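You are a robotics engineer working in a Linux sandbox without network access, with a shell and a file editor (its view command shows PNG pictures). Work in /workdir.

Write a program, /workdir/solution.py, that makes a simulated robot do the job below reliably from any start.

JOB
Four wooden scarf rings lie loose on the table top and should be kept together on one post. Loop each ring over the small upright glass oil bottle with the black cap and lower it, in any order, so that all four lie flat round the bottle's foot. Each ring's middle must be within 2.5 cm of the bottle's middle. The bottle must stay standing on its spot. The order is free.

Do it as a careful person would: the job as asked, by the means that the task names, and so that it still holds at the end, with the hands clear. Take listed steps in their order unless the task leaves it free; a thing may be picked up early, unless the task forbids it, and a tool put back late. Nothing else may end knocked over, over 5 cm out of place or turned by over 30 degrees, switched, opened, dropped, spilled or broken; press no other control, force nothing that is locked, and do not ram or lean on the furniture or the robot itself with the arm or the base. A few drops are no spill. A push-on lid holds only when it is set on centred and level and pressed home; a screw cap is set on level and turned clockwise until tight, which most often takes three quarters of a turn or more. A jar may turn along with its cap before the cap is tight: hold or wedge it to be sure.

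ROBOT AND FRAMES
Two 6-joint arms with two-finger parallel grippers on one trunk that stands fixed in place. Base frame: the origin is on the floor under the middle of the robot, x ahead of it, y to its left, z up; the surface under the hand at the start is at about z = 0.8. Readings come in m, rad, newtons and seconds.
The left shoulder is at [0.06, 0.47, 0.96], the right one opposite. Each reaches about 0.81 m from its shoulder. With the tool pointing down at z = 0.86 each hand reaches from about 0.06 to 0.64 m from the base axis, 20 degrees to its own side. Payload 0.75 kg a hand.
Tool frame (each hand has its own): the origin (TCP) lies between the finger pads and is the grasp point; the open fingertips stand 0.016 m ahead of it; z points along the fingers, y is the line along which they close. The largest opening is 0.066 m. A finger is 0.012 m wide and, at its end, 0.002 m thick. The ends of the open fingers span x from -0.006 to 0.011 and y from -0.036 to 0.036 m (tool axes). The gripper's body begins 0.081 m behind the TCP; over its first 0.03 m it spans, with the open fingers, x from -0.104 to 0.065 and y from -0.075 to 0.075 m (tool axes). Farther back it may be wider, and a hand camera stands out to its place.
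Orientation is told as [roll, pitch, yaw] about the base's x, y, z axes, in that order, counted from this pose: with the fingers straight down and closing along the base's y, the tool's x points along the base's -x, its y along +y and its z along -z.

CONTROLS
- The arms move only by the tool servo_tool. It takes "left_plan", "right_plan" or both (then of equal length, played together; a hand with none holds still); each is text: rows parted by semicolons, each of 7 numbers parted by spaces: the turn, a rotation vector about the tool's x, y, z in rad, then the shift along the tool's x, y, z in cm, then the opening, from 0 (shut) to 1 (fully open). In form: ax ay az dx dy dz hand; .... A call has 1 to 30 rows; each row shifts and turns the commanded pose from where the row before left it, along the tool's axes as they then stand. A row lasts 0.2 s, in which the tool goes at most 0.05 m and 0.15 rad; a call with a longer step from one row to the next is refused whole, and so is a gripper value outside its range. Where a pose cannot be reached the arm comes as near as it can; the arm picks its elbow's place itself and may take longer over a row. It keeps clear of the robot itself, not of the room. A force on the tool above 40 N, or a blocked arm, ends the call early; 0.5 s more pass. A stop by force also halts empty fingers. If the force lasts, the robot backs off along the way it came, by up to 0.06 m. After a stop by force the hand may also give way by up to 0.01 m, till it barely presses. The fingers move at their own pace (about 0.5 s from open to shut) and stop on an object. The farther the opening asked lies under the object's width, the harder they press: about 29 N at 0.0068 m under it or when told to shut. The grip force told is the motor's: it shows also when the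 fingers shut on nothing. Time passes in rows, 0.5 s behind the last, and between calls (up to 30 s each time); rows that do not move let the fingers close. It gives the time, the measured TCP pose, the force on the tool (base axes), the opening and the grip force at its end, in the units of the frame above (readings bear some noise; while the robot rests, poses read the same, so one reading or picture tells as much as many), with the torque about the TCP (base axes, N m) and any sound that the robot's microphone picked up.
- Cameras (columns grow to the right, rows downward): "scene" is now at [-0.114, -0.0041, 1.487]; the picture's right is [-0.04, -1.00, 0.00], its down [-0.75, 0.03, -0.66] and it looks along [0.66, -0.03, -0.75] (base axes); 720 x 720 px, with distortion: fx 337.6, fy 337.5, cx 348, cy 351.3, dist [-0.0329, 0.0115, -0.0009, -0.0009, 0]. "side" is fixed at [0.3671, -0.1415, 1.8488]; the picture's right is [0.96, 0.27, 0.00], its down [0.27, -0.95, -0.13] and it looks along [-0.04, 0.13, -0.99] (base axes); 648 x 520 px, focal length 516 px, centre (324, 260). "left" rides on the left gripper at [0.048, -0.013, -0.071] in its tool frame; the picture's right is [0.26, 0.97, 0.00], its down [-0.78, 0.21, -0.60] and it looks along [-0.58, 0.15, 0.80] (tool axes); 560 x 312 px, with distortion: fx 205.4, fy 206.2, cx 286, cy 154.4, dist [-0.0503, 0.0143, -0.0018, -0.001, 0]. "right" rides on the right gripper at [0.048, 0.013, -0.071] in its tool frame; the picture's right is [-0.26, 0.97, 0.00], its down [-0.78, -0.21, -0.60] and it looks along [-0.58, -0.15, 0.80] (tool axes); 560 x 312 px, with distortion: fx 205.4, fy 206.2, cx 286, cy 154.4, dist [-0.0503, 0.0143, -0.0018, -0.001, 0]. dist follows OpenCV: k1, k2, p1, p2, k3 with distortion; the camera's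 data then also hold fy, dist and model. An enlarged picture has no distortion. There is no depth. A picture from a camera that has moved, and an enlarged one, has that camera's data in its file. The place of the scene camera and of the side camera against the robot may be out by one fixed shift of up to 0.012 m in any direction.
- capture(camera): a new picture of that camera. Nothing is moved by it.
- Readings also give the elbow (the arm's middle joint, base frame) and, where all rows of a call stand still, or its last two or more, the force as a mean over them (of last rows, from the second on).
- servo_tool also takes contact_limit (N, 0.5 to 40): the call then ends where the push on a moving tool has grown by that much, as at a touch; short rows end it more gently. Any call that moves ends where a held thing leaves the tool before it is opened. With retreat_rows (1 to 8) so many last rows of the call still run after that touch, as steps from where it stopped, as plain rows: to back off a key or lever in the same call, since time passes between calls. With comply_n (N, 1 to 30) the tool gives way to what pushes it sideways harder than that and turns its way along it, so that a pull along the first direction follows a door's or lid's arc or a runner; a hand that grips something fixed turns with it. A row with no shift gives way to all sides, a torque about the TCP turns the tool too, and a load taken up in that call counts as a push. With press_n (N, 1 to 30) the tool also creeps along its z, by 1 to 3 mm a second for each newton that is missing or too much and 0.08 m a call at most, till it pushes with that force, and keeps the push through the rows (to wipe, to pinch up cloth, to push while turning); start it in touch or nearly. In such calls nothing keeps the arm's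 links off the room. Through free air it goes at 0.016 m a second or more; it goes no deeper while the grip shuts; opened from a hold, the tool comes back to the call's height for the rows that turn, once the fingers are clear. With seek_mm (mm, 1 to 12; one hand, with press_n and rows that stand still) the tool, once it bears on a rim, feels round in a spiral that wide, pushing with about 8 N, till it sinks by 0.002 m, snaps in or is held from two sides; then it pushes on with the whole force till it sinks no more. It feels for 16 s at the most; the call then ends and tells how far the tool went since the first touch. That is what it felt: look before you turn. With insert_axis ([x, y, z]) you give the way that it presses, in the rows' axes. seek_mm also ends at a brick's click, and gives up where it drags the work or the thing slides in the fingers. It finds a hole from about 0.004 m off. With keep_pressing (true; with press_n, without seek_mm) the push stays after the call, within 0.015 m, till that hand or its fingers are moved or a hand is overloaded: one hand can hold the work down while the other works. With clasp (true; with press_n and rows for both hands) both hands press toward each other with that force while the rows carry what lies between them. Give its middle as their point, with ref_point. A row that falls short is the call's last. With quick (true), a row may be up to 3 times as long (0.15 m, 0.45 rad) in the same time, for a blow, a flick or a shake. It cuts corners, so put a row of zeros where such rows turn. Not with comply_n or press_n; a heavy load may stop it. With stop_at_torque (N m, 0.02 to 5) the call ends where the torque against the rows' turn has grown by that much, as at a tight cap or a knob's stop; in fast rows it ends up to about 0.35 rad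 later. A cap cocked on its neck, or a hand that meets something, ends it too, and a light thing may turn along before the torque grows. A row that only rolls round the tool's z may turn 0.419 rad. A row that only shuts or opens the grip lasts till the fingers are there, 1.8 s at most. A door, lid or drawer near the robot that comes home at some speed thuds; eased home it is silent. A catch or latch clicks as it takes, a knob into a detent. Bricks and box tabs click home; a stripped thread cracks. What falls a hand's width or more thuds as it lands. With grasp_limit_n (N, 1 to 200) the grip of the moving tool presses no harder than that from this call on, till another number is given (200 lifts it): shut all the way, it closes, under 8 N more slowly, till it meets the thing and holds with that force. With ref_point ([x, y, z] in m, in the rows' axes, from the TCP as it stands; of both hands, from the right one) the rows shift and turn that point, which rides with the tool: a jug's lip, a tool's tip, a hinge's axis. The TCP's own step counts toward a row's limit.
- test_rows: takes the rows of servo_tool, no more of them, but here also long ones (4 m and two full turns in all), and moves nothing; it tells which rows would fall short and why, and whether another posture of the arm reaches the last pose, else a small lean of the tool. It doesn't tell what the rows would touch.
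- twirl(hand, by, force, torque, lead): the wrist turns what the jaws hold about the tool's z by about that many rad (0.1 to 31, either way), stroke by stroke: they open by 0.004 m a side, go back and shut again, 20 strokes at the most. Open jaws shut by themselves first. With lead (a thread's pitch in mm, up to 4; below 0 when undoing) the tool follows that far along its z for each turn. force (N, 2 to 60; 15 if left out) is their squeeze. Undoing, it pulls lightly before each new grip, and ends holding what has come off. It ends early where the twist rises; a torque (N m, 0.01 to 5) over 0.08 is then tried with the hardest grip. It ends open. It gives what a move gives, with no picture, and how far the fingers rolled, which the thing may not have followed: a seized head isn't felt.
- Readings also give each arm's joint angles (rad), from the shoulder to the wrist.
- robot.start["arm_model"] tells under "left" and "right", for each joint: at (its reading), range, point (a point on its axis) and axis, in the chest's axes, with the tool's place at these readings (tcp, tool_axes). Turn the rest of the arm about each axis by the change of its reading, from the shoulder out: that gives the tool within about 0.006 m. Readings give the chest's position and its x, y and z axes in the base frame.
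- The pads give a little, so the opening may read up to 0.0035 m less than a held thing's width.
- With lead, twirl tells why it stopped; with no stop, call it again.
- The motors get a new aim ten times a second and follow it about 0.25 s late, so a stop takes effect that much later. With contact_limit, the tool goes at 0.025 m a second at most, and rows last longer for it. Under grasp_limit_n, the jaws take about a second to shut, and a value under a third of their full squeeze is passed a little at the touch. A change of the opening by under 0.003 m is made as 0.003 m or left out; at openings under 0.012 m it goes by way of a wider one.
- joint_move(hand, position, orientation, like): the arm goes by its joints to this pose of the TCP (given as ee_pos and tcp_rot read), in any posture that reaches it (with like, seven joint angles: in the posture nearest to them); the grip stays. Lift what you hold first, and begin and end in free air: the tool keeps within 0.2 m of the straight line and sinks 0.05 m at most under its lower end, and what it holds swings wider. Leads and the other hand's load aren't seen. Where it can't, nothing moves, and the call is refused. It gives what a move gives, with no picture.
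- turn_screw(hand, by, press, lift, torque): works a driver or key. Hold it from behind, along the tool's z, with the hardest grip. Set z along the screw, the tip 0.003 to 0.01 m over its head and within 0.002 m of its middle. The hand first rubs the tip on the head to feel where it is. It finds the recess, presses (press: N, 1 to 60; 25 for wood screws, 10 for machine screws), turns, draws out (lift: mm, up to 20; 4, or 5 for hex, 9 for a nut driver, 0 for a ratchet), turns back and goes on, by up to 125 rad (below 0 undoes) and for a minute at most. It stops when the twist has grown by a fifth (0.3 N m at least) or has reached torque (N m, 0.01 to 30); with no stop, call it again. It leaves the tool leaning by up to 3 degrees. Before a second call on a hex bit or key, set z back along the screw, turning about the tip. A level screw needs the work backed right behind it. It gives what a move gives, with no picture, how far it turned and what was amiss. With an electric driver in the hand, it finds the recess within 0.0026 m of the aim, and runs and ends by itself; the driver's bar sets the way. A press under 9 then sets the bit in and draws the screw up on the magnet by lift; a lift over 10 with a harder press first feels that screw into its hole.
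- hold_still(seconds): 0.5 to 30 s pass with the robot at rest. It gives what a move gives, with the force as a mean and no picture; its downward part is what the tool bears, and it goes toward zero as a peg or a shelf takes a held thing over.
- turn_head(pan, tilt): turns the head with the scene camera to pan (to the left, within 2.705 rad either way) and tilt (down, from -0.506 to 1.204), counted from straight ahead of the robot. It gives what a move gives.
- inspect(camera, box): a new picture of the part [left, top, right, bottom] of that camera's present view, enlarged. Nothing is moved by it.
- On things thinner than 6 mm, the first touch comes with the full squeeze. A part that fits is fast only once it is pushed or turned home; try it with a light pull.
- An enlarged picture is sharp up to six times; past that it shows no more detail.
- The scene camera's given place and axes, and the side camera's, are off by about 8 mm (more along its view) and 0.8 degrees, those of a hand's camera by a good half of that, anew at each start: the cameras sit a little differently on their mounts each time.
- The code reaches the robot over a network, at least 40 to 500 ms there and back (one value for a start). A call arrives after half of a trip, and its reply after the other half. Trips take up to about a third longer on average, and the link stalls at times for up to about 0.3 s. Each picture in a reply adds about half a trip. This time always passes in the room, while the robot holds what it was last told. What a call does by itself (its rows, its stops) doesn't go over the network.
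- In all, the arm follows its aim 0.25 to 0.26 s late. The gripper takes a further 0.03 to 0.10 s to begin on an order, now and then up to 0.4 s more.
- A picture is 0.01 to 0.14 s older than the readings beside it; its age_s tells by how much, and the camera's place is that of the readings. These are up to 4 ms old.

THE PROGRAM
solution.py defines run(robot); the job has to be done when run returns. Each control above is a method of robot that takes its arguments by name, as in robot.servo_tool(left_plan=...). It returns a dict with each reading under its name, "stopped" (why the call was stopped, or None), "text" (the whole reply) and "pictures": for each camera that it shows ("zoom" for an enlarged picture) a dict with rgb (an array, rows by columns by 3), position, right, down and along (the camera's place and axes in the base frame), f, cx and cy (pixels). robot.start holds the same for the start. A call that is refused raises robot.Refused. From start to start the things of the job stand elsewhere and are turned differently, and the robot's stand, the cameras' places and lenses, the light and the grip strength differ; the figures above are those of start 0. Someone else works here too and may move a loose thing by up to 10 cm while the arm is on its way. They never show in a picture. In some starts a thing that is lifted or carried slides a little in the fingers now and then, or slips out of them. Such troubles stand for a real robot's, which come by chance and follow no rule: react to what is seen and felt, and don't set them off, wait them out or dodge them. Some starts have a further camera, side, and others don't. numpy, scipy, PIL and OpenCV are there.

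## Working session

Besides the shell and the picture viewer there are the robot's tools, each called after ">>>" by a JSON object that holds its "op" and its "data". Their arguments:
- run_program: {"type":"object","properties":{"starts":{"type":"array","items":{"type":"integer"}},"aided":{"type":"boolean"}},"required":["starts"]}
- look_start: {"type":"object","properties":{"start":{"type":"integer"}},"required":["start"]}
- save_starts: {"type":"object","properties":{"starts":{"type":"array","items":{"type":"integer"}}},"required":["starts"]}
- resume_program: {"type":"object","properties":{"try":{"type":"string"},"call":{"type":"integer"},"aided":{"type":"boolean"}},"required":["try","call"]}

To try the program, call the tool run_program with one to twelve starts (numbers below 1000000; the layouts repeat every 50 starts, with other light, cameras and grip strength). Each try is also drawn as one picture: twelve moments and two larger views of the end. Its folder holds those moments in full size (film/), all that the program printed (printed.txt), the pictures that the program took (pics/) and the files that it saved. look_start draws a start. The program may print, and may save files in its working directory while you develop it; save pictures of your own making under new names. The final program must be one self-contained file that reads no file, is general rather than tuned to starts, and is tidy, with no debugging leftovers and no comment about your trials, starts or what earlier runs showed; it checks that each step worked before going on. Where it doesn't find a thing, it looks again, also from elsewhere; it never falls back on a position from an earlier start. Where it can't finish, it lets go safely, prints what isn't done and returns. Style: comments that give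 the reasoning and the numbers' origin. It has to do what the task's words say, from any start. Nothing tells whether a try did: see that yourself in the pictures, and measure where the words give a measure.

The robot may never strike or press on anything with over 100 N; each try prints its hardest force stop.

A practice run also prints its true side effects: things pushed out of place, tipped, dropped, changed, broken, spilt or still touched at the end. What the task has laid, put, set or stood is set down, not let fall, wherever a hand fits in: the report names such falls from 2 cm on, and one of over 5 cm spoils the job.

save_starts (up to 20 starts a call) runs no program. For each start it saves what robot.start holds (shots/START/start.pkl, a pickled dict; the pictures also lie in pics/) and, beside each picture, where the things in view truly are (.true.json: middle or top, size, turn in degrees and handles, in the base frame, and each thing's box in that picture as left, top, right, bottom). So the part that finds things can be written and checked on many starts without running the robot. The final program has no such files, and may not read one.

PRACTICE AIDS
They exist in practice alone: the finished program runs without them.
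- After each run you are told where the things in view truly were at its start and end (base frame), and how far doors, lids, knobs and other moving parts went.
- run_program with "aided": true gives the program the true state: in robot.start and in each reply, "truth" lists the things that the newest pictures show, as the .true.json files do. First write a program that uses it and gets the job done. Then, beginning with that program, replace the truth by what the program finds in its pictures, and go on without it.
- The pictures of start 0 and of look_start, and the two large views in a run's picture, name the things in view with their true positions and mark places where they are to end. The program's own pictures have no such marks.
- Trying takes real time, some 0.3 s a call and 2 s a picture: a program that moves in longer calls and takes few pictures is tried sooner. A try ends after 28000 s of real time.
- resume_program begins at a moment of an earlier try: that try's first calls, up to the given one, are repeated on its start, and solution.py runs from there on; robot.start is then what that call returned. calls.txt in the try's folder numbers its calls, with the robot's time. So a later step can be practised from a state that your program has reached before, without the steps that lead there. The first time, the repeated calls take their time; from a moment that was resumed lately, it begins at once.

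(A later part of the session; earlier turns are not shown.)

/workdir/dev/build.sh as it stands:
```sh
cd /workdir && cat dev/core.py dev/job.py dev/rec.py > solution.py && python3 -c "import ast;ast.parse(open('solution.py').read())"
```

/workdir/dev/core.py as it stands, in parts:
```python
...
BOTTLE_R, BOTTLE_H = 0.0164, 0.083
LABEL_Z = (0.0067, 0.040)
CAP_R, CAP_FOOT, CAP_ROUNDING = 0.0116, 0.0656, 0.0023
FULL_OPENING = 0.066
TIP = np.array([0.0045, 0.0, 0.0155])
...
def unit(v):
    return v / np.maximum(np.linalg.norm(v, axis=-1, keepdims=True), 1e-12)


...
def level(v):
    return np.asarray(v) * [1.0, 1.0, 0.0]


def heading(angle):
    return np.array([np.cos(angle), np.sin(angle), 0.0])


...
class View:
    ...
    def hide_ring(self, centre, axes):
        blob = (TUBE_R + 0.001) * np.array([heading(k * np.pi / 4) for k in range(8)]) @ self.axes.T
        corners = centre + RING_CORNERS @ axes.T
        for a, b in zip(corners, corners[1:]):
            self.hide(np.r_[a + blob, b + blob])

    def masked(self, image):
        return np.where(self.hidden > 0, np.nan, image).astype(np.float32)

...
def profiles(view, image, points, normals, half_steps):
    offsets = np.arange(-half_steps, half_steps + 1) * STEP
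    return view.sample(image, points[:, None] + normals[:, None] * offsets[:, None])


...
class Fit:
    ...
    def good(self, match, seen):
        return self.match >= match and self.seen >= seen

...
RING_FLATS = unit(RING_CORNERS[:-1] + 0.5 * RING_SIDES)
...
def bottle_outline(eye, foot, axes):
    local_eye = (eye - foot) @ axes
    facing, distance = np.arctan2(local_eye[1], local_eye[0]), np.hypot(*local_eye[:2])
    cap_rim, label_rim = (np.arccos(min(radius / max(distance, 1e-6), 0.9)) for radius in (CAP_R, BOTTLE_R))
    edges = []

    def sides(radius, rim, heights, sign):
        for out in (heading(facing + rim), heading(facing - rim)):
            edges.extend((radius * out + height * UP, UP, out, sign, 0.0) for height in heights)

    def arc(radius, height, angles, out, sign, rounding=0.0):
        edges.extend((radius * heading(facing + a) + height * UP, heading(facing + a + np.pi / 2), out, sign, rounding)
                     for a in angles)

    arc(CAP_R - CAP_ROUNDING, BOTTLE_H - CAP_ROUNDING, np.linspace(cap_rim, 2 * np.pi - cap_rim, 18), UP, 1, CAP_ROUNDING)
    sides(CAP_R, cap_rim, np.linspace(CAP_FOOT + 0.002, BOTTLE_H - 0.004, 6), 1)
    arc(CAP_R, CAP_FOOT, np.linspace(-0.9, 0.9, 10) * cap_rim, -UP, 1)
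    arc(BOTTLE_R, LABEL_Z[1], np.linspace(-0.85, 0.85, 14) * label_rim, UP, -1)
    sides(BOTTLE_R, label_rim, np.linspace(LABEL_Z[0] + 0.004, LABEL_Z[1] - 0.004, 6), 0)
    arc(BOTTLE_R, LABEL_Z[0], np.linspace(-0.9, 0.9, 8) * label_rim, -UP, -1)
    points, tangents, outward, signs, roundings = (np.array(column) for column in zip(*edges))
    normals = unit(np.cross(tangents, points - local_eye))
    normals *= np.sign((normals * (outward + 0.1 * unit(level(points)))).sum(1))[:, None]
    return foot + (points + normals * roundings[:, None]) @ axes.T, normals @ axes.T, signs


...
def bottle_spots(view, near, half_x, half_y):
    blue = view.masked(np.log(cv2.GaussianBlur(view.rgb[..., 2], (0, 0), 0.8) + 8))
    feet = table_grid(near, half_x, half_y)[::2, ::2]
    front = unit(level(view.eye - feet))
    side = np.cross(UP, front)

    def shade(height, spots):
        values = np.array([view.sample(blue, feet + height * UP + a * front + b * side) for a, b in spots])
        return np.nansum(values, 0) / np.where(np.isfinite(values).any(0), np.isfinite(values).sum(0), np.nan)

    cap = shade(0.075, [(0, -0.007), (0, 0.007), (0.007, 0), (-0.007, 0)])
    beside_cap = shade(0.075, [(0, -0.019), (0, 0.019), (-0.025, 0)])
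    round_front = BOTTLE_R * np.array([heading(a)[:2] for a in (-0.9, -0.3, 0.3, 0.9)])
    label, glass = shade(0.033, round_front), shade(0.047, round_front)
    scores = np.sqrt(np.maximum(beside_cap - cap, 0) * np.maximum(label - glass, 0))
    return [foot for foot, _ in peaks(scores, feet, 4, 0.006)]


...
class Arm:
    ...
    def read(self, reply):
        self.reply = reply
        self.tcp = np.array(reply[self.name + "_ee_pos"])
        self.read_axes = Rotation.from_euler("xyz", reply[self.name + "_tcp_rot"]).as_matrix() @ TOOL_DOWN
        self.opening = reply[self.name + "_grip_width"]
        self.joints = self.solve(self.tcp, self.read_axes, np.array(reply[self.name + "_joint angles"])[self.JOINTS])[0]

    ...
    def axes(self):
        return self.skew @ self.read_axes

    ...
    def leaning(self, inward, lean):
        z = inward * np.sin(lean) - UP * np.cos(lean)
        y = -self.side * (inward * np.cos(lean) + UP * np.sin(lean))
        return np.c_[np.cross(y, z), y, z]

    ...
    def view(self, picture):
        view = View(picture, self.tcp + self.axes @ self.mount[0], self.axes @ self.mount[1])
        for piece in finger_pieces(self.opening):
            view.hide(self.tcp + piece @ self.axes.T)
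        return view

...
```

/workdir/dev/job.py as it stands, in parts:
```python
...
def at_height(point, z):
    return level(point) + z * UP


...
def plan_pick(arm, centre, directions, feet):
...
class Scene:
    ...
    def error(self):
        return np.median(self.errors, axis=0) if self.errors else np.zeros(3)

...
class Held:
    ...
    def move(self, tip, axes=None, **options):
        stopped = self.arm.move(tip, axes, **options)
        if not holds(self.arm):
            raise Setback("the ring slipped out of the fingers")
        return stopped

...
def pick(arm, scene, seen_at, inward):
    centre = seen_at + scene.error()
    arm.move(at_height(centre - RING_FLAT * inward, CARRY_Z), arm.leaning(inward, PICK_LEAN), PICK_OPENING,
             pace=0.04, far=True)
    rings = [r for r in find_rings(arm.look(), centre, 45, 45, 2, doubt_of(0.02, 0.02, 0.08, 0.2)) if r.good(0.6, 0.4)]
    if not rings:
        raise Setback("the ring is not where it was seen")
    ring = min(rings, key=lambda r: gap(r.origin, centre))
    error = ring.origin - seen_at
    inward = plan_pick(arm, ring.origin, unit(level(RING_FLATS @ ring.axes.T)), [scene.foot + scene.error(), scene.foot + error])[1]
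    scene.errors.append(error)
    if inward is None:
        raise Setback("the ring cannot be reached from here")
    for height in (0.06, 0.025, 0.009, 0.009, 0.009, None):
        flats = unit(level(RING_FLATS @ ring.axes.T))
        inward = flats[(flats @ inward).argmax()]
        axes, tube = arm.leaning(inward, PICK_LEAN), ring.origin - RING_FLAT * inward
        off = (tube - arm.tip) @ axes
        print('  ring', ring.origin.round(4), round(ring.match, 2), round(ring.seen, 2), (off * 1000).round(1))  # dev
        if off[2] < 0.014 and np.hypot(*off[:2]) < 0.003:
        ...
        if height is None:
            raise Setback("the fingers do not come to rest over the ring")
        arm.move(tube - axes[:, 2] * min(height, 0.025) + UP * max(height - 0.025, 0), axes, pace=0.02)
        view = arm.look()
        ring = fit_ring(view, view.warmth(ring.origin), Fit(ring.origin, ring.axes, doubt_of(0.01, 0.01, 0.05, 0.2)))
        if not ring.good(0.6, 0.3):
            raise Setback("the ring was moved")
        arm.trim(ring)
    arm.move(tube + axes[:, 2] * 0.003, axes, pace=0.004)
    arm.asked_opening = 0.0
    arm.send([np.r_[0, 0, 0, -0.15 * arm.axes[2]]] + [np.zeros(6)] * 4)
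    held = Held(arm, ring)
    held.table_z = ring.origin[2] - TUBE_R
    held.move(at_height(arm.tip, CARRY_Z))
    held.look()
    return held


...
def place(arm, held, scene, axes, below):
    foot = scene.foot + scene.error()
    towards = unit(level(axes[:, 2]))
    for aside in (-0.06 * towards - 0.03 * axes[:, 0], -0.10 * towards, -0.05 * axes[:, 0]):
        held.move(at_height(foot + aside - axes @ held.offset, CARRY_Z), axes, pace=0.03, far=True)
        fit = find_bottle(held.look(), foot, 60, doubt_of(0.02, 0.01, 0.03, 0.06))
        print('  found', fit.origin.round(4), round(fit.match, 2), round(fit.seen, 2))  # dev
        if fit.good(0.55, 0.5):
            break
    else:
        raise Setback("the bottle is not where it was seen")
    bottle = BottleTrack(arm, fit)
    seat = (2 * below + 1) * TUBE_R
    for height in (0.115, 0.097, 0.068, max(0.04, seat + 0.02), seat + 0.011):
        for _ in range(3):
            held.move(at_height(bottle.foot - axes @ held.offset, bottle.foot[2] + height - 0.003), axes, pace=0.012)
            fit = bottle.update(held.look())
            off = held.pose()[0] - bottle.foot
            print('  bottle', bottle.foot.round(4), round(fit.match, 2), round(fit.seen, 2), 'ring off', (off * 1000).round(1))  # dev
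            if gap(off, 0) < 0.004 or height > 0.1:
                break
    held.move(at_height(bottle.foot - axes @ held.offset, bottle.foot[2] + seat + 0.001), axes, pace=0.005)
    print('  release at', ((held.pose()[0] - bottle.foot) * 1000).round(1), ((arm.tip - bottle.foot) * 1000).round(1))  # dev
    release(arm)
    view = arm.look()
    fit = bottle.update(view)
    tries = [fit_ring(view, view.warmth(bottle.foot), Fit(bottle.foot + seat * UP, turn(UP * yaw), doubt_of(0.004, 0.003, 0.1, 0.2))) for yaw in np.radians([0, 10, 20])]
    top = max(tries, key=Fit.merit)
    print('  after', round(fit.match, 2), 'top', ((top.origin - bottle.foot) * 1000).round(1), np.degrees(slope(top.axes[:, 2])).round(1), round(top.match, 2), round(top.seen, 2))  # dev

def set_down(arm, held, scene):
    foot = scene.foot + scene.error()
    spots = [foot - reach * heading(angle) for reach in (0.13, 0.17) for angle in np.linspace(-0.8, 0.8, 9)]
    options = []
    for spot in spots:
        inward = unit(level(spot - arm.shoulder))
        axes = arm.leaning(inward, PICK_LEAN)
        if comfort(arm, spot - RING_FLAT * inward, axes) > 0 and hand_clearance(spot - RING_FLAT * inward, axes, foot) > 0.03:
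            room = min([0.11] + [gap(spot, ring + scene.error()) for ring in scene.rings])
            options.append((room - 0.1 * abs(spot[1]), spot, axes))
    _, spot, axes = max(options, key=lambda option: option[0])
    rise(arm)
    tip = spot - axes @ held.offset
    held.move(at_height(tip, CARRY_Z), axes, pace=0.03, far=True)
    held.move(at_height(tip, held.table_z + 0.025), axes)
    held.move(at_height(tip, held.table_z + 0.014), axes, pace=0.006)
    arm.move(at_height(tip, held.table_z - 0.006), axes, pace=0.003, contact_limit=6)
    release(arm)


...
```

View /workdir/dev/m1.png

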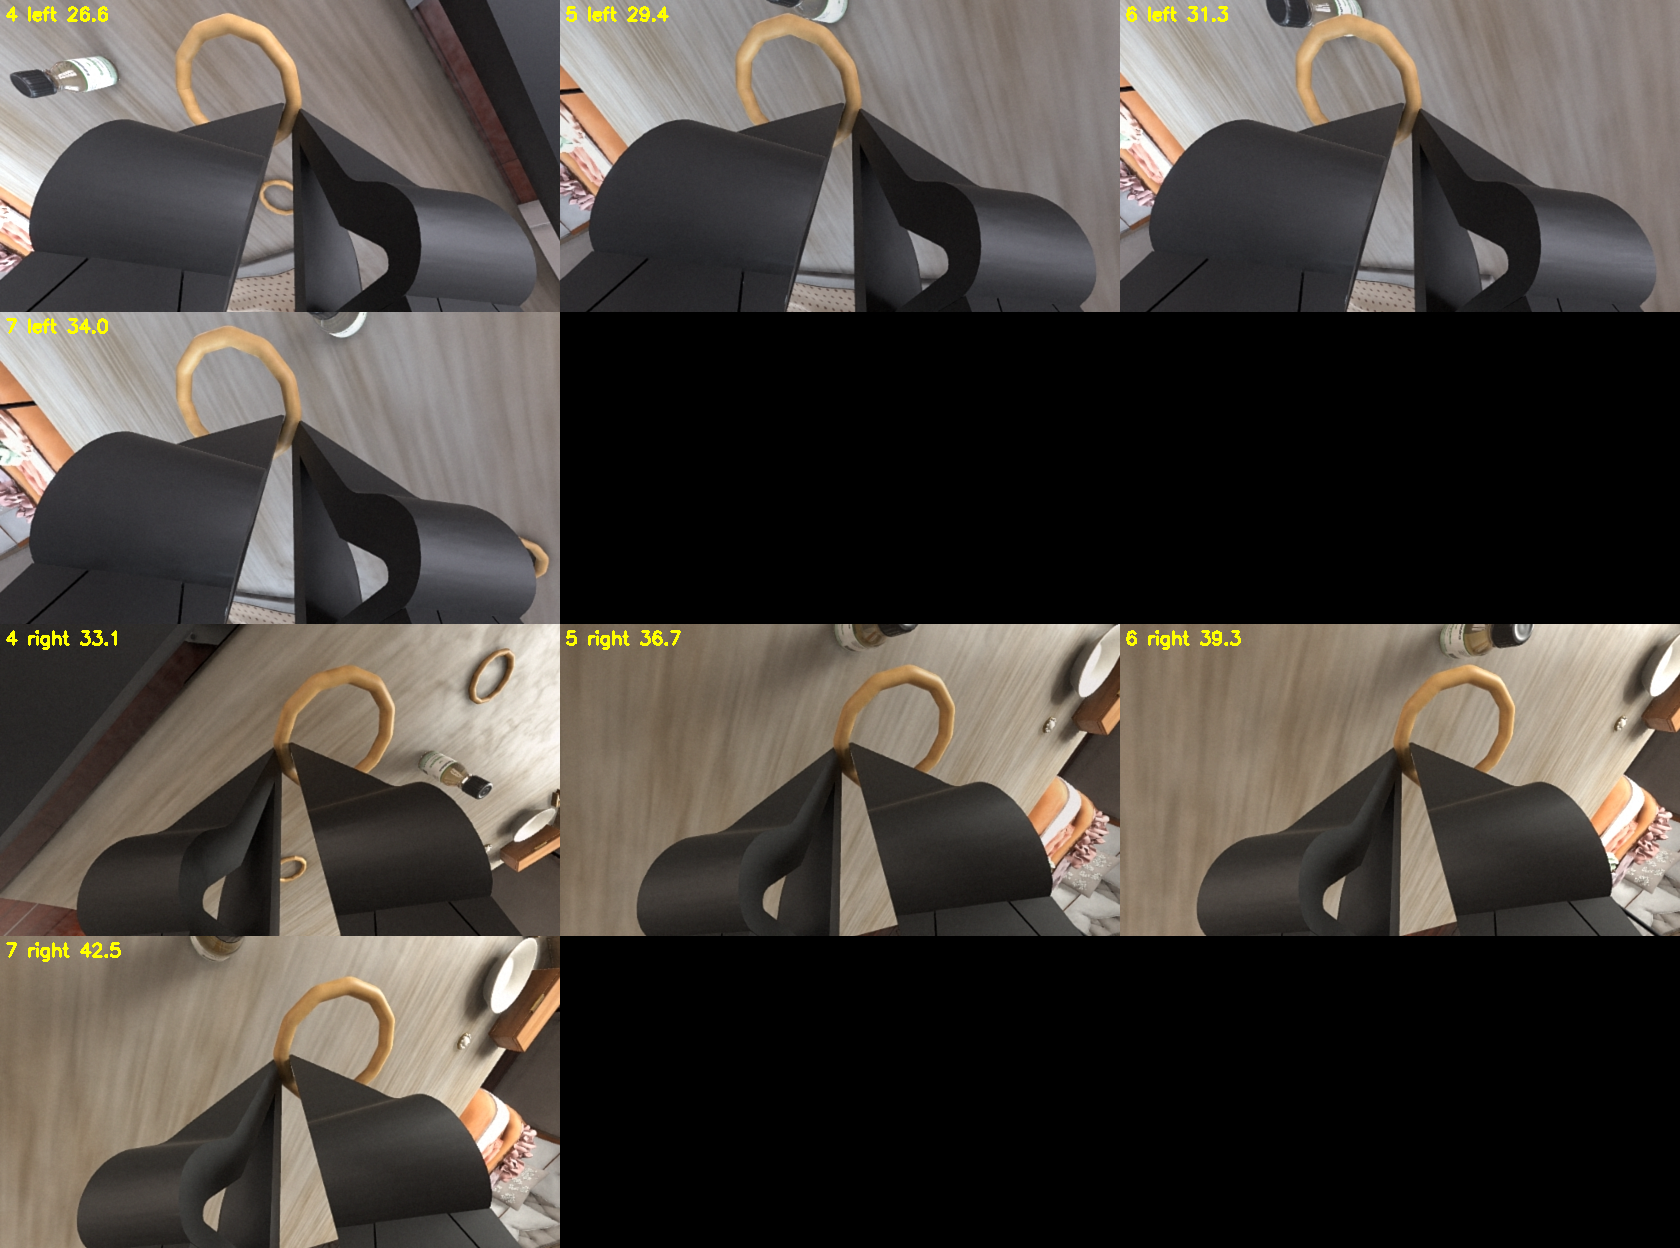

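```bash
cd /workdir && cat > dev/t7.py <<'EOF'
import pickle,sys,numpy as np
sys.path.insert(0,'dev'); from core import *
np.set_printoptions(precision=2,suppress=True,linewidth=200)
class Rb: pass
backs=np.arange(-0.02,0.181,0.02); xs=np.arange(-0.03,0.071,0.01)
for lean in (24,32):
  out=[]
  for i in range(0,40,4):
    rb=Rb(); rb.start=pickle.load(open(f'shots/{i}/start.pkl','rb'))
    for h in ('left','right'):
        a=Arm(rb,h); u=heading(0.0); A=a.leaning(u,np.radians(lean)); a.read_axes=A; a.tcp=np.array([0,0,0.918])-A@TIP; a.opening=0.006
        v=a.view(a.lens); c=a.tip+A@np.array([0,-a.side*0.025,0.005]); v.hide_ring(c,A@a.leaning(u,np.radians(15)).T)
        im=v.masked(np.ones(v.hidden.shape)); g=np.zeros((len(backs),len(xs)))
        for j,b in enumerate(backs):
            for k,x in enumerate(xs):
                s=[]
                for e in ((.012,0),(-.012,0),(0,.012),(0,-.012)):
                    foot=np.r_[c[:2]+e,0.8]+b*u-x*A[:,0]; P,N,_=bottle_outline(v.eye,foot,np.eye(3))
                    s.append(np.isfinite(profiles(v,im,P,N,6)).all(1).mean())
                g[j,k]=min(s)
        out.append(g)
  print(lean,'x',xs); 
  for b,r,m in zip(backs,np.min(out,0),np.mean(out,0)): print('%.2f'%b,r,m)
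EOF
python3 dev/t7.py; grep -h -E "release at|after" runs/010_start*/full.txt
```

```text
24 x [-0.03 -0.02 -0.01  0.    0.01  0.02  0.03  0.04  0.05  0.06  0.07]
-0.02 [0.66 0.82 0.65 0.53 0.35 0.15 0.04 0.   0.   0.   0.  ] [0.84 0.85 0.72 0.59 0.46 0.31 0.15 0.06 0.01 0.   0.  ]
0.00 [0.42 0.59 0.55 0.41 0.07 0.07 0.   0.   0.   0.   0.  ] [0.63 0.69 0.63 0.57 0.39 0.17 0.08 0.01 0.   0.   0.  ]
0.02 [0.24 0.36 0.36 0.24 0.08 0.12 0.03 0.   0.   0.   0.  ] [0.47 0.54 0.51 0.46 0.36 0.3  0.23 0.13 0.06 0.01 0.  ]
0.04 [0.14 0.18 0.3  0.39 0.28 0.19 0.09 0.   0.   0.   0.  ] [0.35 0.39 0.43 0.42 0.44 0.51 0.43 0.29 0.17 0.1  0.03]
0.06 [0.08 0.12 0.14 0.41 0.35 0.26 0.12 0.   0.   0.   0.  ] [0.32 0.39 0.34 0.43 0.44 0.42 0.47 0.39 0.25 0.16 0.08]
0.08 [0.03 0.05 0.19 0.32 0.36 0.27 0.19 0.03 0.   0.   0.  ] [0.2  0.38 0.43 0.48 0.43 0.47 0.46 0.42 0.3  0.19 0.12]
0.10 [0.   0.01 0.23 0.38 0.43 0.27 0.18 0.07 0.   0.   0.  ] [0.11 0.33 0.43 0.57 0.56 0.54 0.55 0.49 0.36 0.23 0.13]
0.12 [0.   0.07 0.23 0.31 0.43 0.24 0.08 0.05 0.   0.   0.  ] [0.04 0.22 0.46 0.56 0.7  0.65 0.58 0.48 0.37 0.24 0.14]
0.14 [0.   0.   0.16 0.38 0.5  0.39 0.12 0.05 0.   0.   0.  ] [0.   0.13 0.37 0.56 0.72 0.72 0.66 0.59 0.48 0.37 0.26]
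0.16 [0.   0.   0.12 0.36 0.51 0.54 0.36 0.12 0.   0.   0.  ] [0.   0.05 0.24 0.49 0.68 0.87 0.82 0.74 0.67 0.57 0.45]
0.18 [0.   0.   0.   0.18 0.49 0.64 0.5  0.31 0.07 0.   0.  ] [0.   0.01 0.15 0.38 0.58 0.87 0.93 0.88 0.82 0.75 0.63]
32 x [-0.03 -0.02 -0.01  0.    0.01  0.02  0.03  0.04  0.05  0.06  0.07]
-0.02 [0.66 0.85 0.74 0.55 0.34 0.22 0.08 0.   0.   0.   0.  ] [0.88 0.9  0.79 0.63 0.53 0.39 0.21 0.07 0.02 0.   0.  ]
0.00 [0.54 0.66 0.62 0.51 0.28 0.11 0.05 0.   0.   0.   0.  ] [0.71 0.71 0.68 0.6  0.5  0.25 0.11 0.05 0.01 0.   0.  ]
0.02 [0.41 0.45 0.54 0.31 0.16 0.05 0.   0.   0.   0.   0.  ] [0.59 0.64 0.62 0.57 0.39 0.27 0.15 0.04 0.   0.   0.  ]
0.04 [0.23 0.34 0.46 0.34 0.18 0.14 0.05 0.   0.   0.   0.  ] [0.46 0.5  0.49 0.47 0.48 0.4  0.29 0.21 0.12 0.03 0.  ]
0.06 [0.16 0.14 0.16 0.38 0.38 0.19 0.16 0.   0.   0.   0.  ] [0.4  0.42 0.41 0.41 0.43 0.47 0.55 0.39 0.24 0.14 0.06]
0.08 [0.12 0.14 0.15 0.36 0.36 0.35 0.2  0.07 0.   0.   0.  ] [0.3  0.41 0.37 0.41 0.42 0.4  0.47 0.49 0.34 0.21 0.13]
0.10 [0.03 0.03 0.18 0.3  0.35 0.34 0.23 0.09 0.   0.   0.  ] [0.2  0.4  0.45 0.45 0.42 0.44 0.44 0.44 0.4  0.28 0.18]
0.12 [0.   0.03 0.23 0.3  0.45 0.42 0.24 0.18 0.03 0.   0.  ] [0.13 0.33 0.44 0.54 0.53 0.52 0.54 0.52 0.46 0.37 0.25]
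0.14 [0.   0.04 0.12 0.31 0.5  0.45 0.28 0.11 0.08 0.   0.  ] [0.06 0.23 0.45 0.53 0.67 0.63 0.61 0.58 0.52 0.44 0.3 ]
0.16 [0.   0.01 0.11 0.35 0.41 0.43 0.27 0.09 0.05 0.   0.  ] [0.01 0.15 0.37 0.54 0.68 0.7  0.64 0.6  0.55 0.45 0.36]
0.18 [0.   0.   0.15 0.32 0.45 0.53 0.38 0.09 0.07 0.   0.  ] [0.   0.09 0.27 0.51 0.7  0.76 0.71 0.66 0.62 0.54 0.44]
  release at [-0.5  0.1 11. ] [-16.1  19.7   5.4]
  after 0.86 top [ 0.1 -0.3  6.4] 0.3 0.69 1.0
  release at [-0.8  1.  18.9] [-18.1 -16.9  12.4]
  after 0.85 top [-2.1 -0.4 15.8] 5.9 0.59 1.0
  release at [ 0.3  0.3 24.5] [-17.  -17.6  18.2]
  after 0.76 top [-2.6 -1.7 21.1] 9.3 0.57 1.0
  release at [-0.7  0.3 29.1] [-17.1  20.   24.8]
  after 0.74 top [-3.4  1.7 28.2] 6.1 0.61 1.0
  release at [ 0.6 -1.3 15.2] [-15.1  17.8   8.6]
  after 0.85 top [ 0.2 -0.9  6.2] 1.4 0.68 1.0
  release at [-0.4  0.2 18.2] [-17.5 -17.2  10.8]
  after 0.79 top [ 0.  -1.9 13.4] 5.4 0.55 1.0
  release at [ 1.  -0.6 26.9] [-15.6  18.3  20. ]
  after 0.82 top [-1.1 -0.5 20.4] 5.7 0.5 1.0
  release at [ 0.7  0.8 32.9] [-16.7 -16.6  25.9]
  after 0.79 top [ 2.1  0.2 26.6] 1.6 0.53 1.0
  release at [ 1.   0.3 10.3] [-14.9  19.3   4. ]
  after 0.82 top [ 0.4 -0.   5.9] 0.1 0.67 1.0
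  release at [-0.7 -0.9 16.3] [-17.2  18.3  11.4]
  after 0.8 top [-2.2 -0.7 14.8] 1.4 0.66 1.0
  release at [-0.4  0.2 21.6] [-16.9 -18.9  17.6]
  after 0.82 top [-1.2 -0.4 21.3] 7.9 0.57 1.0
  release at [-0.   0.7 31.4] [-16.3 -18.   26.9]
  after 0.82 top [-0.4  0.6 26.5] 5.3 0.48 1.0
  release at [-1.5  1.3  7.7] [-19.5  19.4   3.4]
  after 0.85 top [-1.3  0.9  5.7] 0.6 0.69 1.0
  release at [ 0.2  1.4 16.5] [-18.1  19.4  11.4]
  after 0.83 top [-1.1  1.4 12.3] 3.1 0.65 1.0
  release at [ 1.3 -0.7 26.1] [-16.7  16.9  20.1]
  after 0.81 top [ 0.9 -0.8 20.6] 2.6 0.54 1.0
  release at [-1.1  0.4 33.3] [-15.1 -20.   25.4]
  after 0.71 top [-1.4  1.  29.2] 0.7 0.48 1.0
```

```bash
cd /workdir && python3 - <<'EOF'
s=open('dev/core.py').read()
s=s.replace("LABEL_Z = (0.0067, 0.040)\nCAP_R, CAP_FOOT, CAP_ROUNDING = 0.0116, 0.0656, 0.0023\n","LABEL_Z = (0.0042, 0.0375)\nCAP_R, CAP_Z, CAP_ROUNDING = 0.0116, (0.0631, 0.0805), 0.0023\n")
s=s.replace("BOTTLE_H - CAP_ROUNDING","CAP_Z[1] - CAP_ROUNDING").replace("CAP_FOOT + 0.002, BOTTLE_H - 0.004","CAP_Z[0] + 0.002, CAP_Z[1] - 0.004").replace("CAP_R, CAP_FOOT,","CAP_R, CAP_Z[0],")
s=s.replace("shade(0.075,","shade(0.072,").replace("shade(0.033, round_front), shade(0.047, round_front)","shade(0.031, round_front), shade(0.044, round_front)")
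open('dev/core.py','w').write(s)
s=open('dev/job.py').read()
s=s.replace("for aside in (-0.06 * towards - 0.03 * axes[:, 0], -0.10 * towards, -0.05 * axes[:, 0]):","for aside in (0.01 * towards - 0.022 * axes[:, 0], -0.04 * towards, -0.16 * towards + 0.02 * axes[:, 0]):")
s=s.replace("if fit.good(0.55, 0.5):\n            break\n    else:","if fit.good(0.55, 0.4):\n            break\n    else:")
s=s.replace("(0.115, 0.097, 0.068,","(0.112, 0.096, 0.066,").replace("bottle.foot[2] + seat + 0.001)","bottle.foot[2] + seat - 0.001)").replace("seat + 0.011):","seat + 0.010):")
s=s.replace("""    error = ring.origin - seen_at
    inward = plan_pick(arm, ring.origin, unit(level(RING_FLATS @ ring.axes.T)), [scene.foot + scene.error(), scene.foot + error])[1]
    scene.errors.append(error)
""","""    feet = [scene.foot + scene.error(), scene.foot + ring.origin - seen_at]
    inward = plan_pick(arm, ring.origin, unit(level(RING_FLATS @ ring.axes.T)), feet)[1]
""")
s=s.replace("    arm.move(tube + axes[:, 2] * 0.003, axes, pace=0.004)\n","    scene.errors.append(ring.origin - seen_at)\n    arm.move(tube + axes[:, 2] * 0.003, axes, pace=0.004)\n")
s=s.replace("""    held.move(at_height(tip, held.table_z + 0.014), axes, pace=0.006)
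    arm.move(at_height(tip, held.table_z - 0.006), axes, pace=0.003, contact_limit=6)
""","""    held.move(at_height(tip, held.table_z + 0.012), axes, pace=0.006)
    held.move(at_height(tip, held.table_z + 0.001), axes, pace=0.004)
""")
open('dev/job.py','w').write(s)
EOF
sh dev/build.sh
```

```text
(no output)
```

>>> {"op": "run_program", "data": {"starts": [4,5,6,7,8,9,10,11], "aided": true}}

```text
start 4: the program ran to its end; ended at 186 s after 134 calls; force stops 1, the hardest at 40 N; side effects: none; picture: runs/011_start4/film.png
truly, at the start (base frame, m): wooden scarf ring middle [0.315, 0.147, 0.803], turned -8.0 degrees; sorting table top [0.805, 0.375, 0.8], turned -90.0 degrees; wooden scarf ring middle [0.561, -0.23, 0.803], turned -35.0 degrees; wooden scarf ring middle [0.312, -0.256, 0.803], turned 17.0 degrees; wooden scarf ring middle [0.303, 0.246, 0.803], turned 119.0 degrees; lid middle [0.475, -0.03, 0.874], turned -90.0 degrees; oil dropper bottle middle [0.475, -0.03, 0.84], turned -90.0 degrees; right table drawer middle [0.388, -0.162, 0.676], slid to 0.0 (shut 0.0, open 0.3)
truly, at the end (base frame, m): wooden scarf ring middle [0.475, -0.032, 0.817], turned -8.0 degrees; sorting table top [0.805, 0.375, 0.8], turned -90.0 degrees; wooden scarf ring middle [0.479, -0.028, 0.824], turned -32.0 degrees; wooden scarf ring middle [0.476, -0.03, 0.81], turned 29.0 degrees; wooden scarf ring middle [0.476, -0.03, 0.803], turned 112.0 degrees; middle table drawer middle [0.388, 0.375, 0.676], slid to 0.0 (shut 0.0, open 0.3); square scarf middle [0.717, 0.59, 0.814], its own corners [[0.471, 0.833, 0.814], [0.477, 0.352, 0.814], [0.962, 0.344, 0.815], [0.965, 0.838, 0.814]], 97% lying open; pressing mat middle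 [0.717, 0.59, 0.806], turned -90.0 degrees
truly, parts that move: right table drawer slides from 0 (shut) to 300 (open) mm: 0 at the start, 0 to 0 on the way, 0 at the end; middle table drawer slides from 0 (shut) to 300 (open) mm: 0 at the start, 0 to 0 on the way, 0 at the end
== ring [0.306 0.254 0.804] left True
== ring [ 0.317 -0.254  0.803] right True
== ring [0.319 0.153 0.804] left True
== ring [ 0.57  -0.227  0.803] right True
TRUE wooden scarf ring [0.475, -0.032, 0.817] 0
TRUE wooden scarf ring [0.479, -0.028, 0.824] 0
TRUE wooden scarf ring [0.476, -0.03, 0.81] 0
TRUE wooden scarf ring [0.476, -0.03, 0.803] 0

start 5: the program ran to its end; ended at 118 s after 80 calls; force stops 0; side effects: oil tipped; oil was pushed out of place; oil was to be left alone; picture: runs/011_start5/film.png
truly, at the start (base frame, m): wooden scarf ring middle [0.483, 0.128, 0.803], turned 112.0 degrees; sorting table top [0.855, 0.425, 0.8], turned -90.0 degrees; wooden scarf ring middle [0.552, -0.239, 0.803], turned 54.0 degrees; wooden scarf ring middle [0.336, -0.002, 0.803], turned 18.0 degrees; wooden scarf ring middle [0.328, 0.111, 0.803], turned -50.0 degrees; lid middle [0.525, 0.02, 0.874], turned -90.0 degrees; oil dropper bottle middle [0.525, 0.02, 0.84], turned -90.0 degrees; right table drawer middle [0.438, -0.112, 0.676], slid to 0.0 (shut 0.0, open 0.3)
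truly, at the end (base frame, m): wooden scarf ring middle [0.483, 0.128, 0.803], turned 112.0 degrees; sorting table top [0.855, 0.425, 0.8], turned -90.0 degrees; wooden scarf ring middle [0.552, -0.239, 0.803], turned 54.0 degrees; wooden scarf ring middle [0.374, -0.216, 0.803], turned -151.0 degrees; wooden scarf ring middle [0.514, 0.007, 0.803], turned -28.0 degrees; lid middle [0.447, -0.265, 0.816], turned 161.0 degrees; oil dropper bottle middle [0.458, -0.233, 0.816], turned 161.0 degrees; middle table drawer middle [0.439, 0.425, 0.676], slid to 0.0 (shut 0.0, open 0.3)
truly, parts that move: right table drawer slides from 0 (shut) to 300 (open) mm: 0 at the start, 0 to 0 on the way, 0 at the end; middle table drawer slides from 0 (shut) to 300 (open) mm: 0 at the start, 0 to 0 on the way, 0 at the end
== ring [0.351 0.094 0.804] left True
== ring [ 0.359 -0.022  0.804] right True
TRUE wooden scarf ring [0.483, 0.128, 0.803] 0
TRUE wooden scarf ring [0.552, -0.239, 0.803] 0
TRUE wooden scarf ring [0.374, -0.216, 0.803] 180
TRUE wooden scarf ring [0.514, 0.007, 0.803] 0
TRUE oil dropper bottle [0.458, -0.233, 0.816] 90

start 6: the program ran to its end; ended at 171 s after 140 calls; force stops 0; side effects: oil tipped; oil was pushed out of place; scarf ring was dropped, not set down; oil was to be left alone; picture: runs/011_start6/film.png
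truly, at the start (base frame, m): wooden scarf ring middle [0.448, 0.224, 0.803], turned 4.0 degrees; sorting table top [0.805, 0.425, 0.8], turned -90.0 degrees; wooden scarf ring middle [0.447, -0.303, 0.803], turned -165.0 degrees; wooden scarf ring middle [0.321, -0.235, 0.803], turned -106.0 degrees; wooden scarf ring middle [0.404, 0.116, 0.803], turned -106.0 degrees; lid middle [0.475, 0.02, 0.874], turned -90.0 degrees; oil dropper bottle middle [0.475, 0.02, 0.84], turned -90.0 degrees; right table drawer middle [0.388, -0.112, 0.676], slid to 0.0 (shut 0.0, open 0.3)
truly, at the end (base frame, m): wooden scarf ring middle [0.458, 0.036, 0.813], turned 0.0 degrees; sorting table top [0.805, 0.425, 0.8], turned -90.0 degrees; wooden scarf ring middle [0.469, 0.026, 0.81], turned -151.0 degrees; wooden scarf ring middle [0.478, 0.019, 0.803], turned -88.0 degrees; wooden scarf ring middle [0.371, 0.042, 0.803], turned 6.0 degrees; square scarf middle [0.717, 0.64, 0.814], its own corners [[0.471, 0.883, 0.814], [0.477, 0.402, 0.814], [0.962, 0.394, 0.815], [0.965, 0.888, 0.814]], 97% lying open; pressing mat middle [0.717, 0.64, 0.806], turned -90.0 degrees
truly, parts that move: right table drawer slides from 0 (shut) to 300 (open) mm: 0 at the start, 0 to 0 on the way, 0 at the end
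== ring [ 0.314 -0.216  0.803] right True
== ring [ 0.438 -0.282  0.803] right True
== ring [0.439 0.239 0.803] left True
== ring [0.395 0.131 0.803] left True
TRUE wooden scarf ring [0.458, 0.036, 0.813] 22
TRUE wooden scarf ring [0.469, 0.026, 0.81] 14
TRUE wooden scarf ring [0.478, 0.019, 0.803] 0
TRUE wooden scarf ring [0.371, 0.042, 0.803] 0

start 7: the program ran to its end; ended at 160 s after 144 calls; force stops 0; side effects: oil tipped; oil was pushed out of place; oil was to be left alone; picture: runs/011_start7/film.png
truly, at the start (base frame, m): wooden scarf ring middle [0.455, 0.137, 0.803], turned -171.0 degrees; sorting table top [0.805, 0.425, 0.8], turned -90.0 degrees; wooden scarf ring middle [0.362, -0.136, 0.803], turned 179.0 degrees; wooden scarf ring middle [0.451, -0.077, 0.803], turned 157.0 degrees; wooden scarf ring middle [0.298, 0.23, 0.803], turned 8.0 degrees; lid middle [0.475, 0.02, 0.874], turned -90.0 degrees; oil dropper bottle middle [0.475, 0.02, 0.84], turned -90.0 degrees
truly, at the end (base frame, m): wooden scarf ring middle [0.46, 0.035, 0.813], turned -178.0 degrees; sorting table top [0.805, 0.425, 0.8], turned -90.0 degrees; wooden scarf ring middle [0.469, 0.026, 0.81], turned -180.0 degrees; wooden scarf ring middle [0.445, 0.001, 0.817], turned 174.0 degrees; wooden scarf ring middle [0.479, 0.018, 0.803], turned -2.0 degrees; square scarf middle [0.717, 0.64, 0.814], its own corners [[0.471, 0.883, 0.814], [0.477, 0.402, 0.814], [0.962, 0.394, 0.815], [0.965, 0.888, 0.814]], 97% lying open
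== ring [0.317 0.235 0.804] left True
== ring [ 0.381 -0.14   0.804] right True
== ring [0.477 0.139 0.804] left True
== ring [ 0.472 -0.08   0.803] right True
TRUE wooden scarf ring [0.46, 0.035, 0.813] 22
TRUE wooden scarf ring [0.469, 0.026, 0.81] 14
TRUE wooden scarf ring [0.445, 0.001, 0.817] 29
TRUE wooden scarf ring [0.479, 0.018, 0.803] 0

start 8: the program ran to its end; ended at 168 s after 112 calls; force stops 0; side effects: oil tipped; oil was pushed out of place; oil was to be left alone; picture: runs/011_start8/film.png
truly, at the start (base frame, m): wooden scarf ring middle [0.415, 0.177, 0.803], turned -28.0 degrees; sorting table top [0.805, 0.375, 0.8], turned -90.0 degrees; wooden scarf ring middle [0.473, -0.318, 0.803], turned -129.0 degrees; wooden scarf ring middle [0.314, -0.243, 0.803], turned -67.0 degrees; wooden scarf ring middle [0.364, 0.036, 0.803], turned -170.0 degrees; lid middle [0.475, -0.03, 0.874], turned -90.0 degrees; oil dropper bottle middle [0.475, -0.03, 0.84], turned -90.0 degrees; right table drawer middle [0.388, -0.162, 0.676], slid to 0.0 (shut 0.0, open 0.3)
truly, at the end (base frame, m): wooden scarf ring middle [0.424, 0.024, 0.803], turned 153.0 degrees; sorting table top [0.805, 0.375, 0.8], turned -90.0 degrees; wooden scarf ring middle [0.461, -0.028, 0.81], turned -90.0 degrees; wooden scarf ring middle [0.477, -0.029, 0.803], turned -61.0 degrees; wooden scarf ring middle [0.364, 0.036, 0.803], turned -170.0 degrees; middle table drawer middle [0.388, 0.375, 0.676], slid to 0.0 (shut 0.0, open 0.3); square scarf middle [0.717, 0.59, 0.814], its own corners [[0.471, 0.833, 0.814], [0.477, 0.352, 0.814], [0.962, 0.344, 0.815], [0.965, 0.838, 0.814]], 97% lying open; pressing mat middle [0.717, 0.59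, 0.806], turned -90.0 degrees
truly, parts that move: right table drawer slides from 0 (shut) to 300 (open) mm: 0 at the start, 0 to 0 on the way, 0 at the end; middle table drawer slides from 0 (shut) to 300 (open) mm: 0 at the start, 0 to 0 on the way, 0 at the end
== ring [ 0.315 -0.225  0.803] right True
== ring [ 0.474 -0.299  0.803] right True
== ring [0.419 0.2   0.804] left True
TRUE wooden scarf ring [0.424, 0.024, 0.803] 0
TRUE wooden scarf ring [0.461, -0.028, 0.81] 13
TRUE wooden scarf ring [0.477, -0.029, 0.803] 0
TRUE wooden scarf ring [0.364, 0.036, 0.803] 0

start 9: the program ran to its end; ended at 128 s after 113 calls; force stops 1, the hardest at 46 N; side effects: oil tipped; oil was pushed out of place; oil was to be left alone; picture: runs/011_start9/film.png
truly, at the start (base frame, m): wooden scarf ring middle [0.511, 0.234, 0.803], turned -73.0 degrees; sorting table top [0.805, 0.425, 0.8], turned -90.0 degrees; wooden scarf ring middle [0.543, -0.138, 0.803], turned 88.0 degrees; wooden scarf ring middle [0.376, -0.112, 0.803], turned -48.0 degrees; wooden scarf ring middle [0.327, 0.107, 0.803], turned -138.0 degrees; lid middle [0.475, 0.02, 0.874], turned -90.0 degrees; oil dropper bottle middle [0.475, 0.02, 0.84], turned -90.0 degrees
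truly, at the end (base frame, m): wooden scarf ring middle [0.394, 0.026, 0.819], turned 135.0 degrees; sorting table top [0.805, 0.425, 0.8], turned -90.0 degrees; wooden scarf ring middle [0.543, -0.138, 0.803], turned 88.0 degrees; wooden scarf ring middle [0.465, 0.015, 0.809], turned -54.0 degrees; wooden scarf ring middle [0.477, 0.019, 0.803], turned -125.0 degrees; square scarf middle [0.717, 0.64, 0.814], its own corners [[0.471, 0.883, 0.814], [0.477, 0.402, 0.814], [0.962, 0.394, 0.815], [0.965, 0.888, 0.814]], 97% lying open; pressing mat middle [0.717, 0.64, 0.806], turned -90.0 degrees
== ring [0.326 0.113 0.804] left True
== ring [ 0.37  -0.109  0.803] right True
== ring [0.515 0.238 0.803] left True
TRUE wooden scarf ring [0.394, 0.026, 0.819] 34
TRUE wooden scarf ring [0.543, -0.138, 0.803] 0
TRUE wooden scarf ring [0.465, 0.015, 0.809] 13
TRUE wooden scarf ring [0.477, 0.019, 0.803] 0

start 10: the program ran to its end; ended at 188 s after 136 calls; force stops 0; side effects: none; picture: runs/011_start10/film.png
truly, at the start (base frame, m): wooden scarf ring middle [0.534, 0.218, 0.803], turned 101.0 degrees; sorting table top [0.805, 0.425, 0.8], turned -90.0 degrees; wooden scarf ring middle [0.309, -0.216, 0.803], turned 52.0 degrees; wooden scarf ring middle [0.364, -0.047, 0.803], turned -112.0 degrees; wooden scarf ring middle [0.28, 0.134, 0.803], turned -121.0 degrees; lid middle [0.475, 0.02, 0.874], turned -90.0 degrees; oil dropper bottle middle [0.475, 0.02, 0.84], turned -90.0 degrees
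truly, at the end (base frame, m): wooden scarf ring middle [0.478, 0.017, 0.817], turned -114.0 degrees; sorting table top [0.805, 0.425, 0.8], turned -90.0 degrees; wooden scarf ring middle [0.476, 0.02, 0.803], turned 60.0 degrees; wooden scarf ring middle [0.474, 0.02, 0.824], turned 84.0 degrees; wooden scarf ring middle [0.48, 0.017, 0.81], turned -127.0 degrees; square scarf middle [0.717, 0.64, 0.814], its own corners [[0.471, 0.883, 0.814], [0.477, 0.402, 0.814], [0.962, 0.394, 0.815], [0.965, 0.888, 0.814]], 97% lying open
== ring [ 0.319 -0.228  0.804] right True
== ring [0.29  0.123 0.803] left True
== ring [ 0.375 -0.059  0.803] right True
== ring [0.544 0.205 0.803] left True
TRUE wooden scarf ring [0.478, 0.017, 0.817] 0
TRUE wooden scarf ring [0.476, 0.02, 0.803] 0
TRUE wooden scarf ring [0.474, 0.02, 0.824] 0
TRUE wooden scarf ring [0.48, 0.017, 0.81] 0

start 11: the program ran to its end; ended at 14 s after 10 calls; force stops 0; side effects: none; picture: runs/011_start11/film.png
truly, at the start (base frame, m): wooden scarf ring middle [0.485, 0.219, 0.803], turned -176.0 degrees; sorting table top [0.855, 0.475, 0.8], turned -90.0 degrees; wooden scarf ring middle [0.575, -0.067, 0.803], turned -104.0 degrees; wooden scarf ring middle [0.341, -0.191, 0.803], turned 50.0 degrees; wooden scarf ring middle [0.342, 0.058, 0.803], turned 74.0 degrees; lid middle [0.525, 0.07, 0.874], turned -90.0 degrees; oil dropper bottle middle [0.525, 0.07, 0.84], turned -90.0 degrees; right table drawer middle [0.438, -0.062, 0.676], slid to 0.0 (shut 0.0, open 0.3)
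truly, at the end (base frame, m): wooden scarf ring middle [0.485, 0.219, 0.803], turned -176.0 degrees; sorting table top [0.855, 0.475, 0.8], turned -90.0 degrees; wooden scarf ring middle [0.575, -0.067, 0.803], turned -104.0 degrees; wooden scarf ring middle [0.341, -0.191, 0.803], turned 50.0 degrees; wooden scarf ring middle [0.342, 0.058, 0.803], turned 74.0 degrees; middle table drawer middle [0.439, 0.475, 0.676], slid to 0.0 (shut 0.0, open 0.3)
truly, parts that move: right table drawer slides from 0 (shut) to 300 (open) mm: 0 at the start, 0 to 0 on the way, 0 at the end; middle table drawer slides from 0 (shut) to 300 (open) mm: 0 at the start, 0 to 0 on the way, 0 at the end
TRUE wooden scarf ring [0.485, 0.219, 0.803] 0
TRUE wooden scarf ring [0.575, -0.067, 0.803] 0
TRUE wooden scarf ring [0.341, -0.191, 0.803] 0
TRUE wooden scarf ring [0.342, 0.058, 0.803] 0
```

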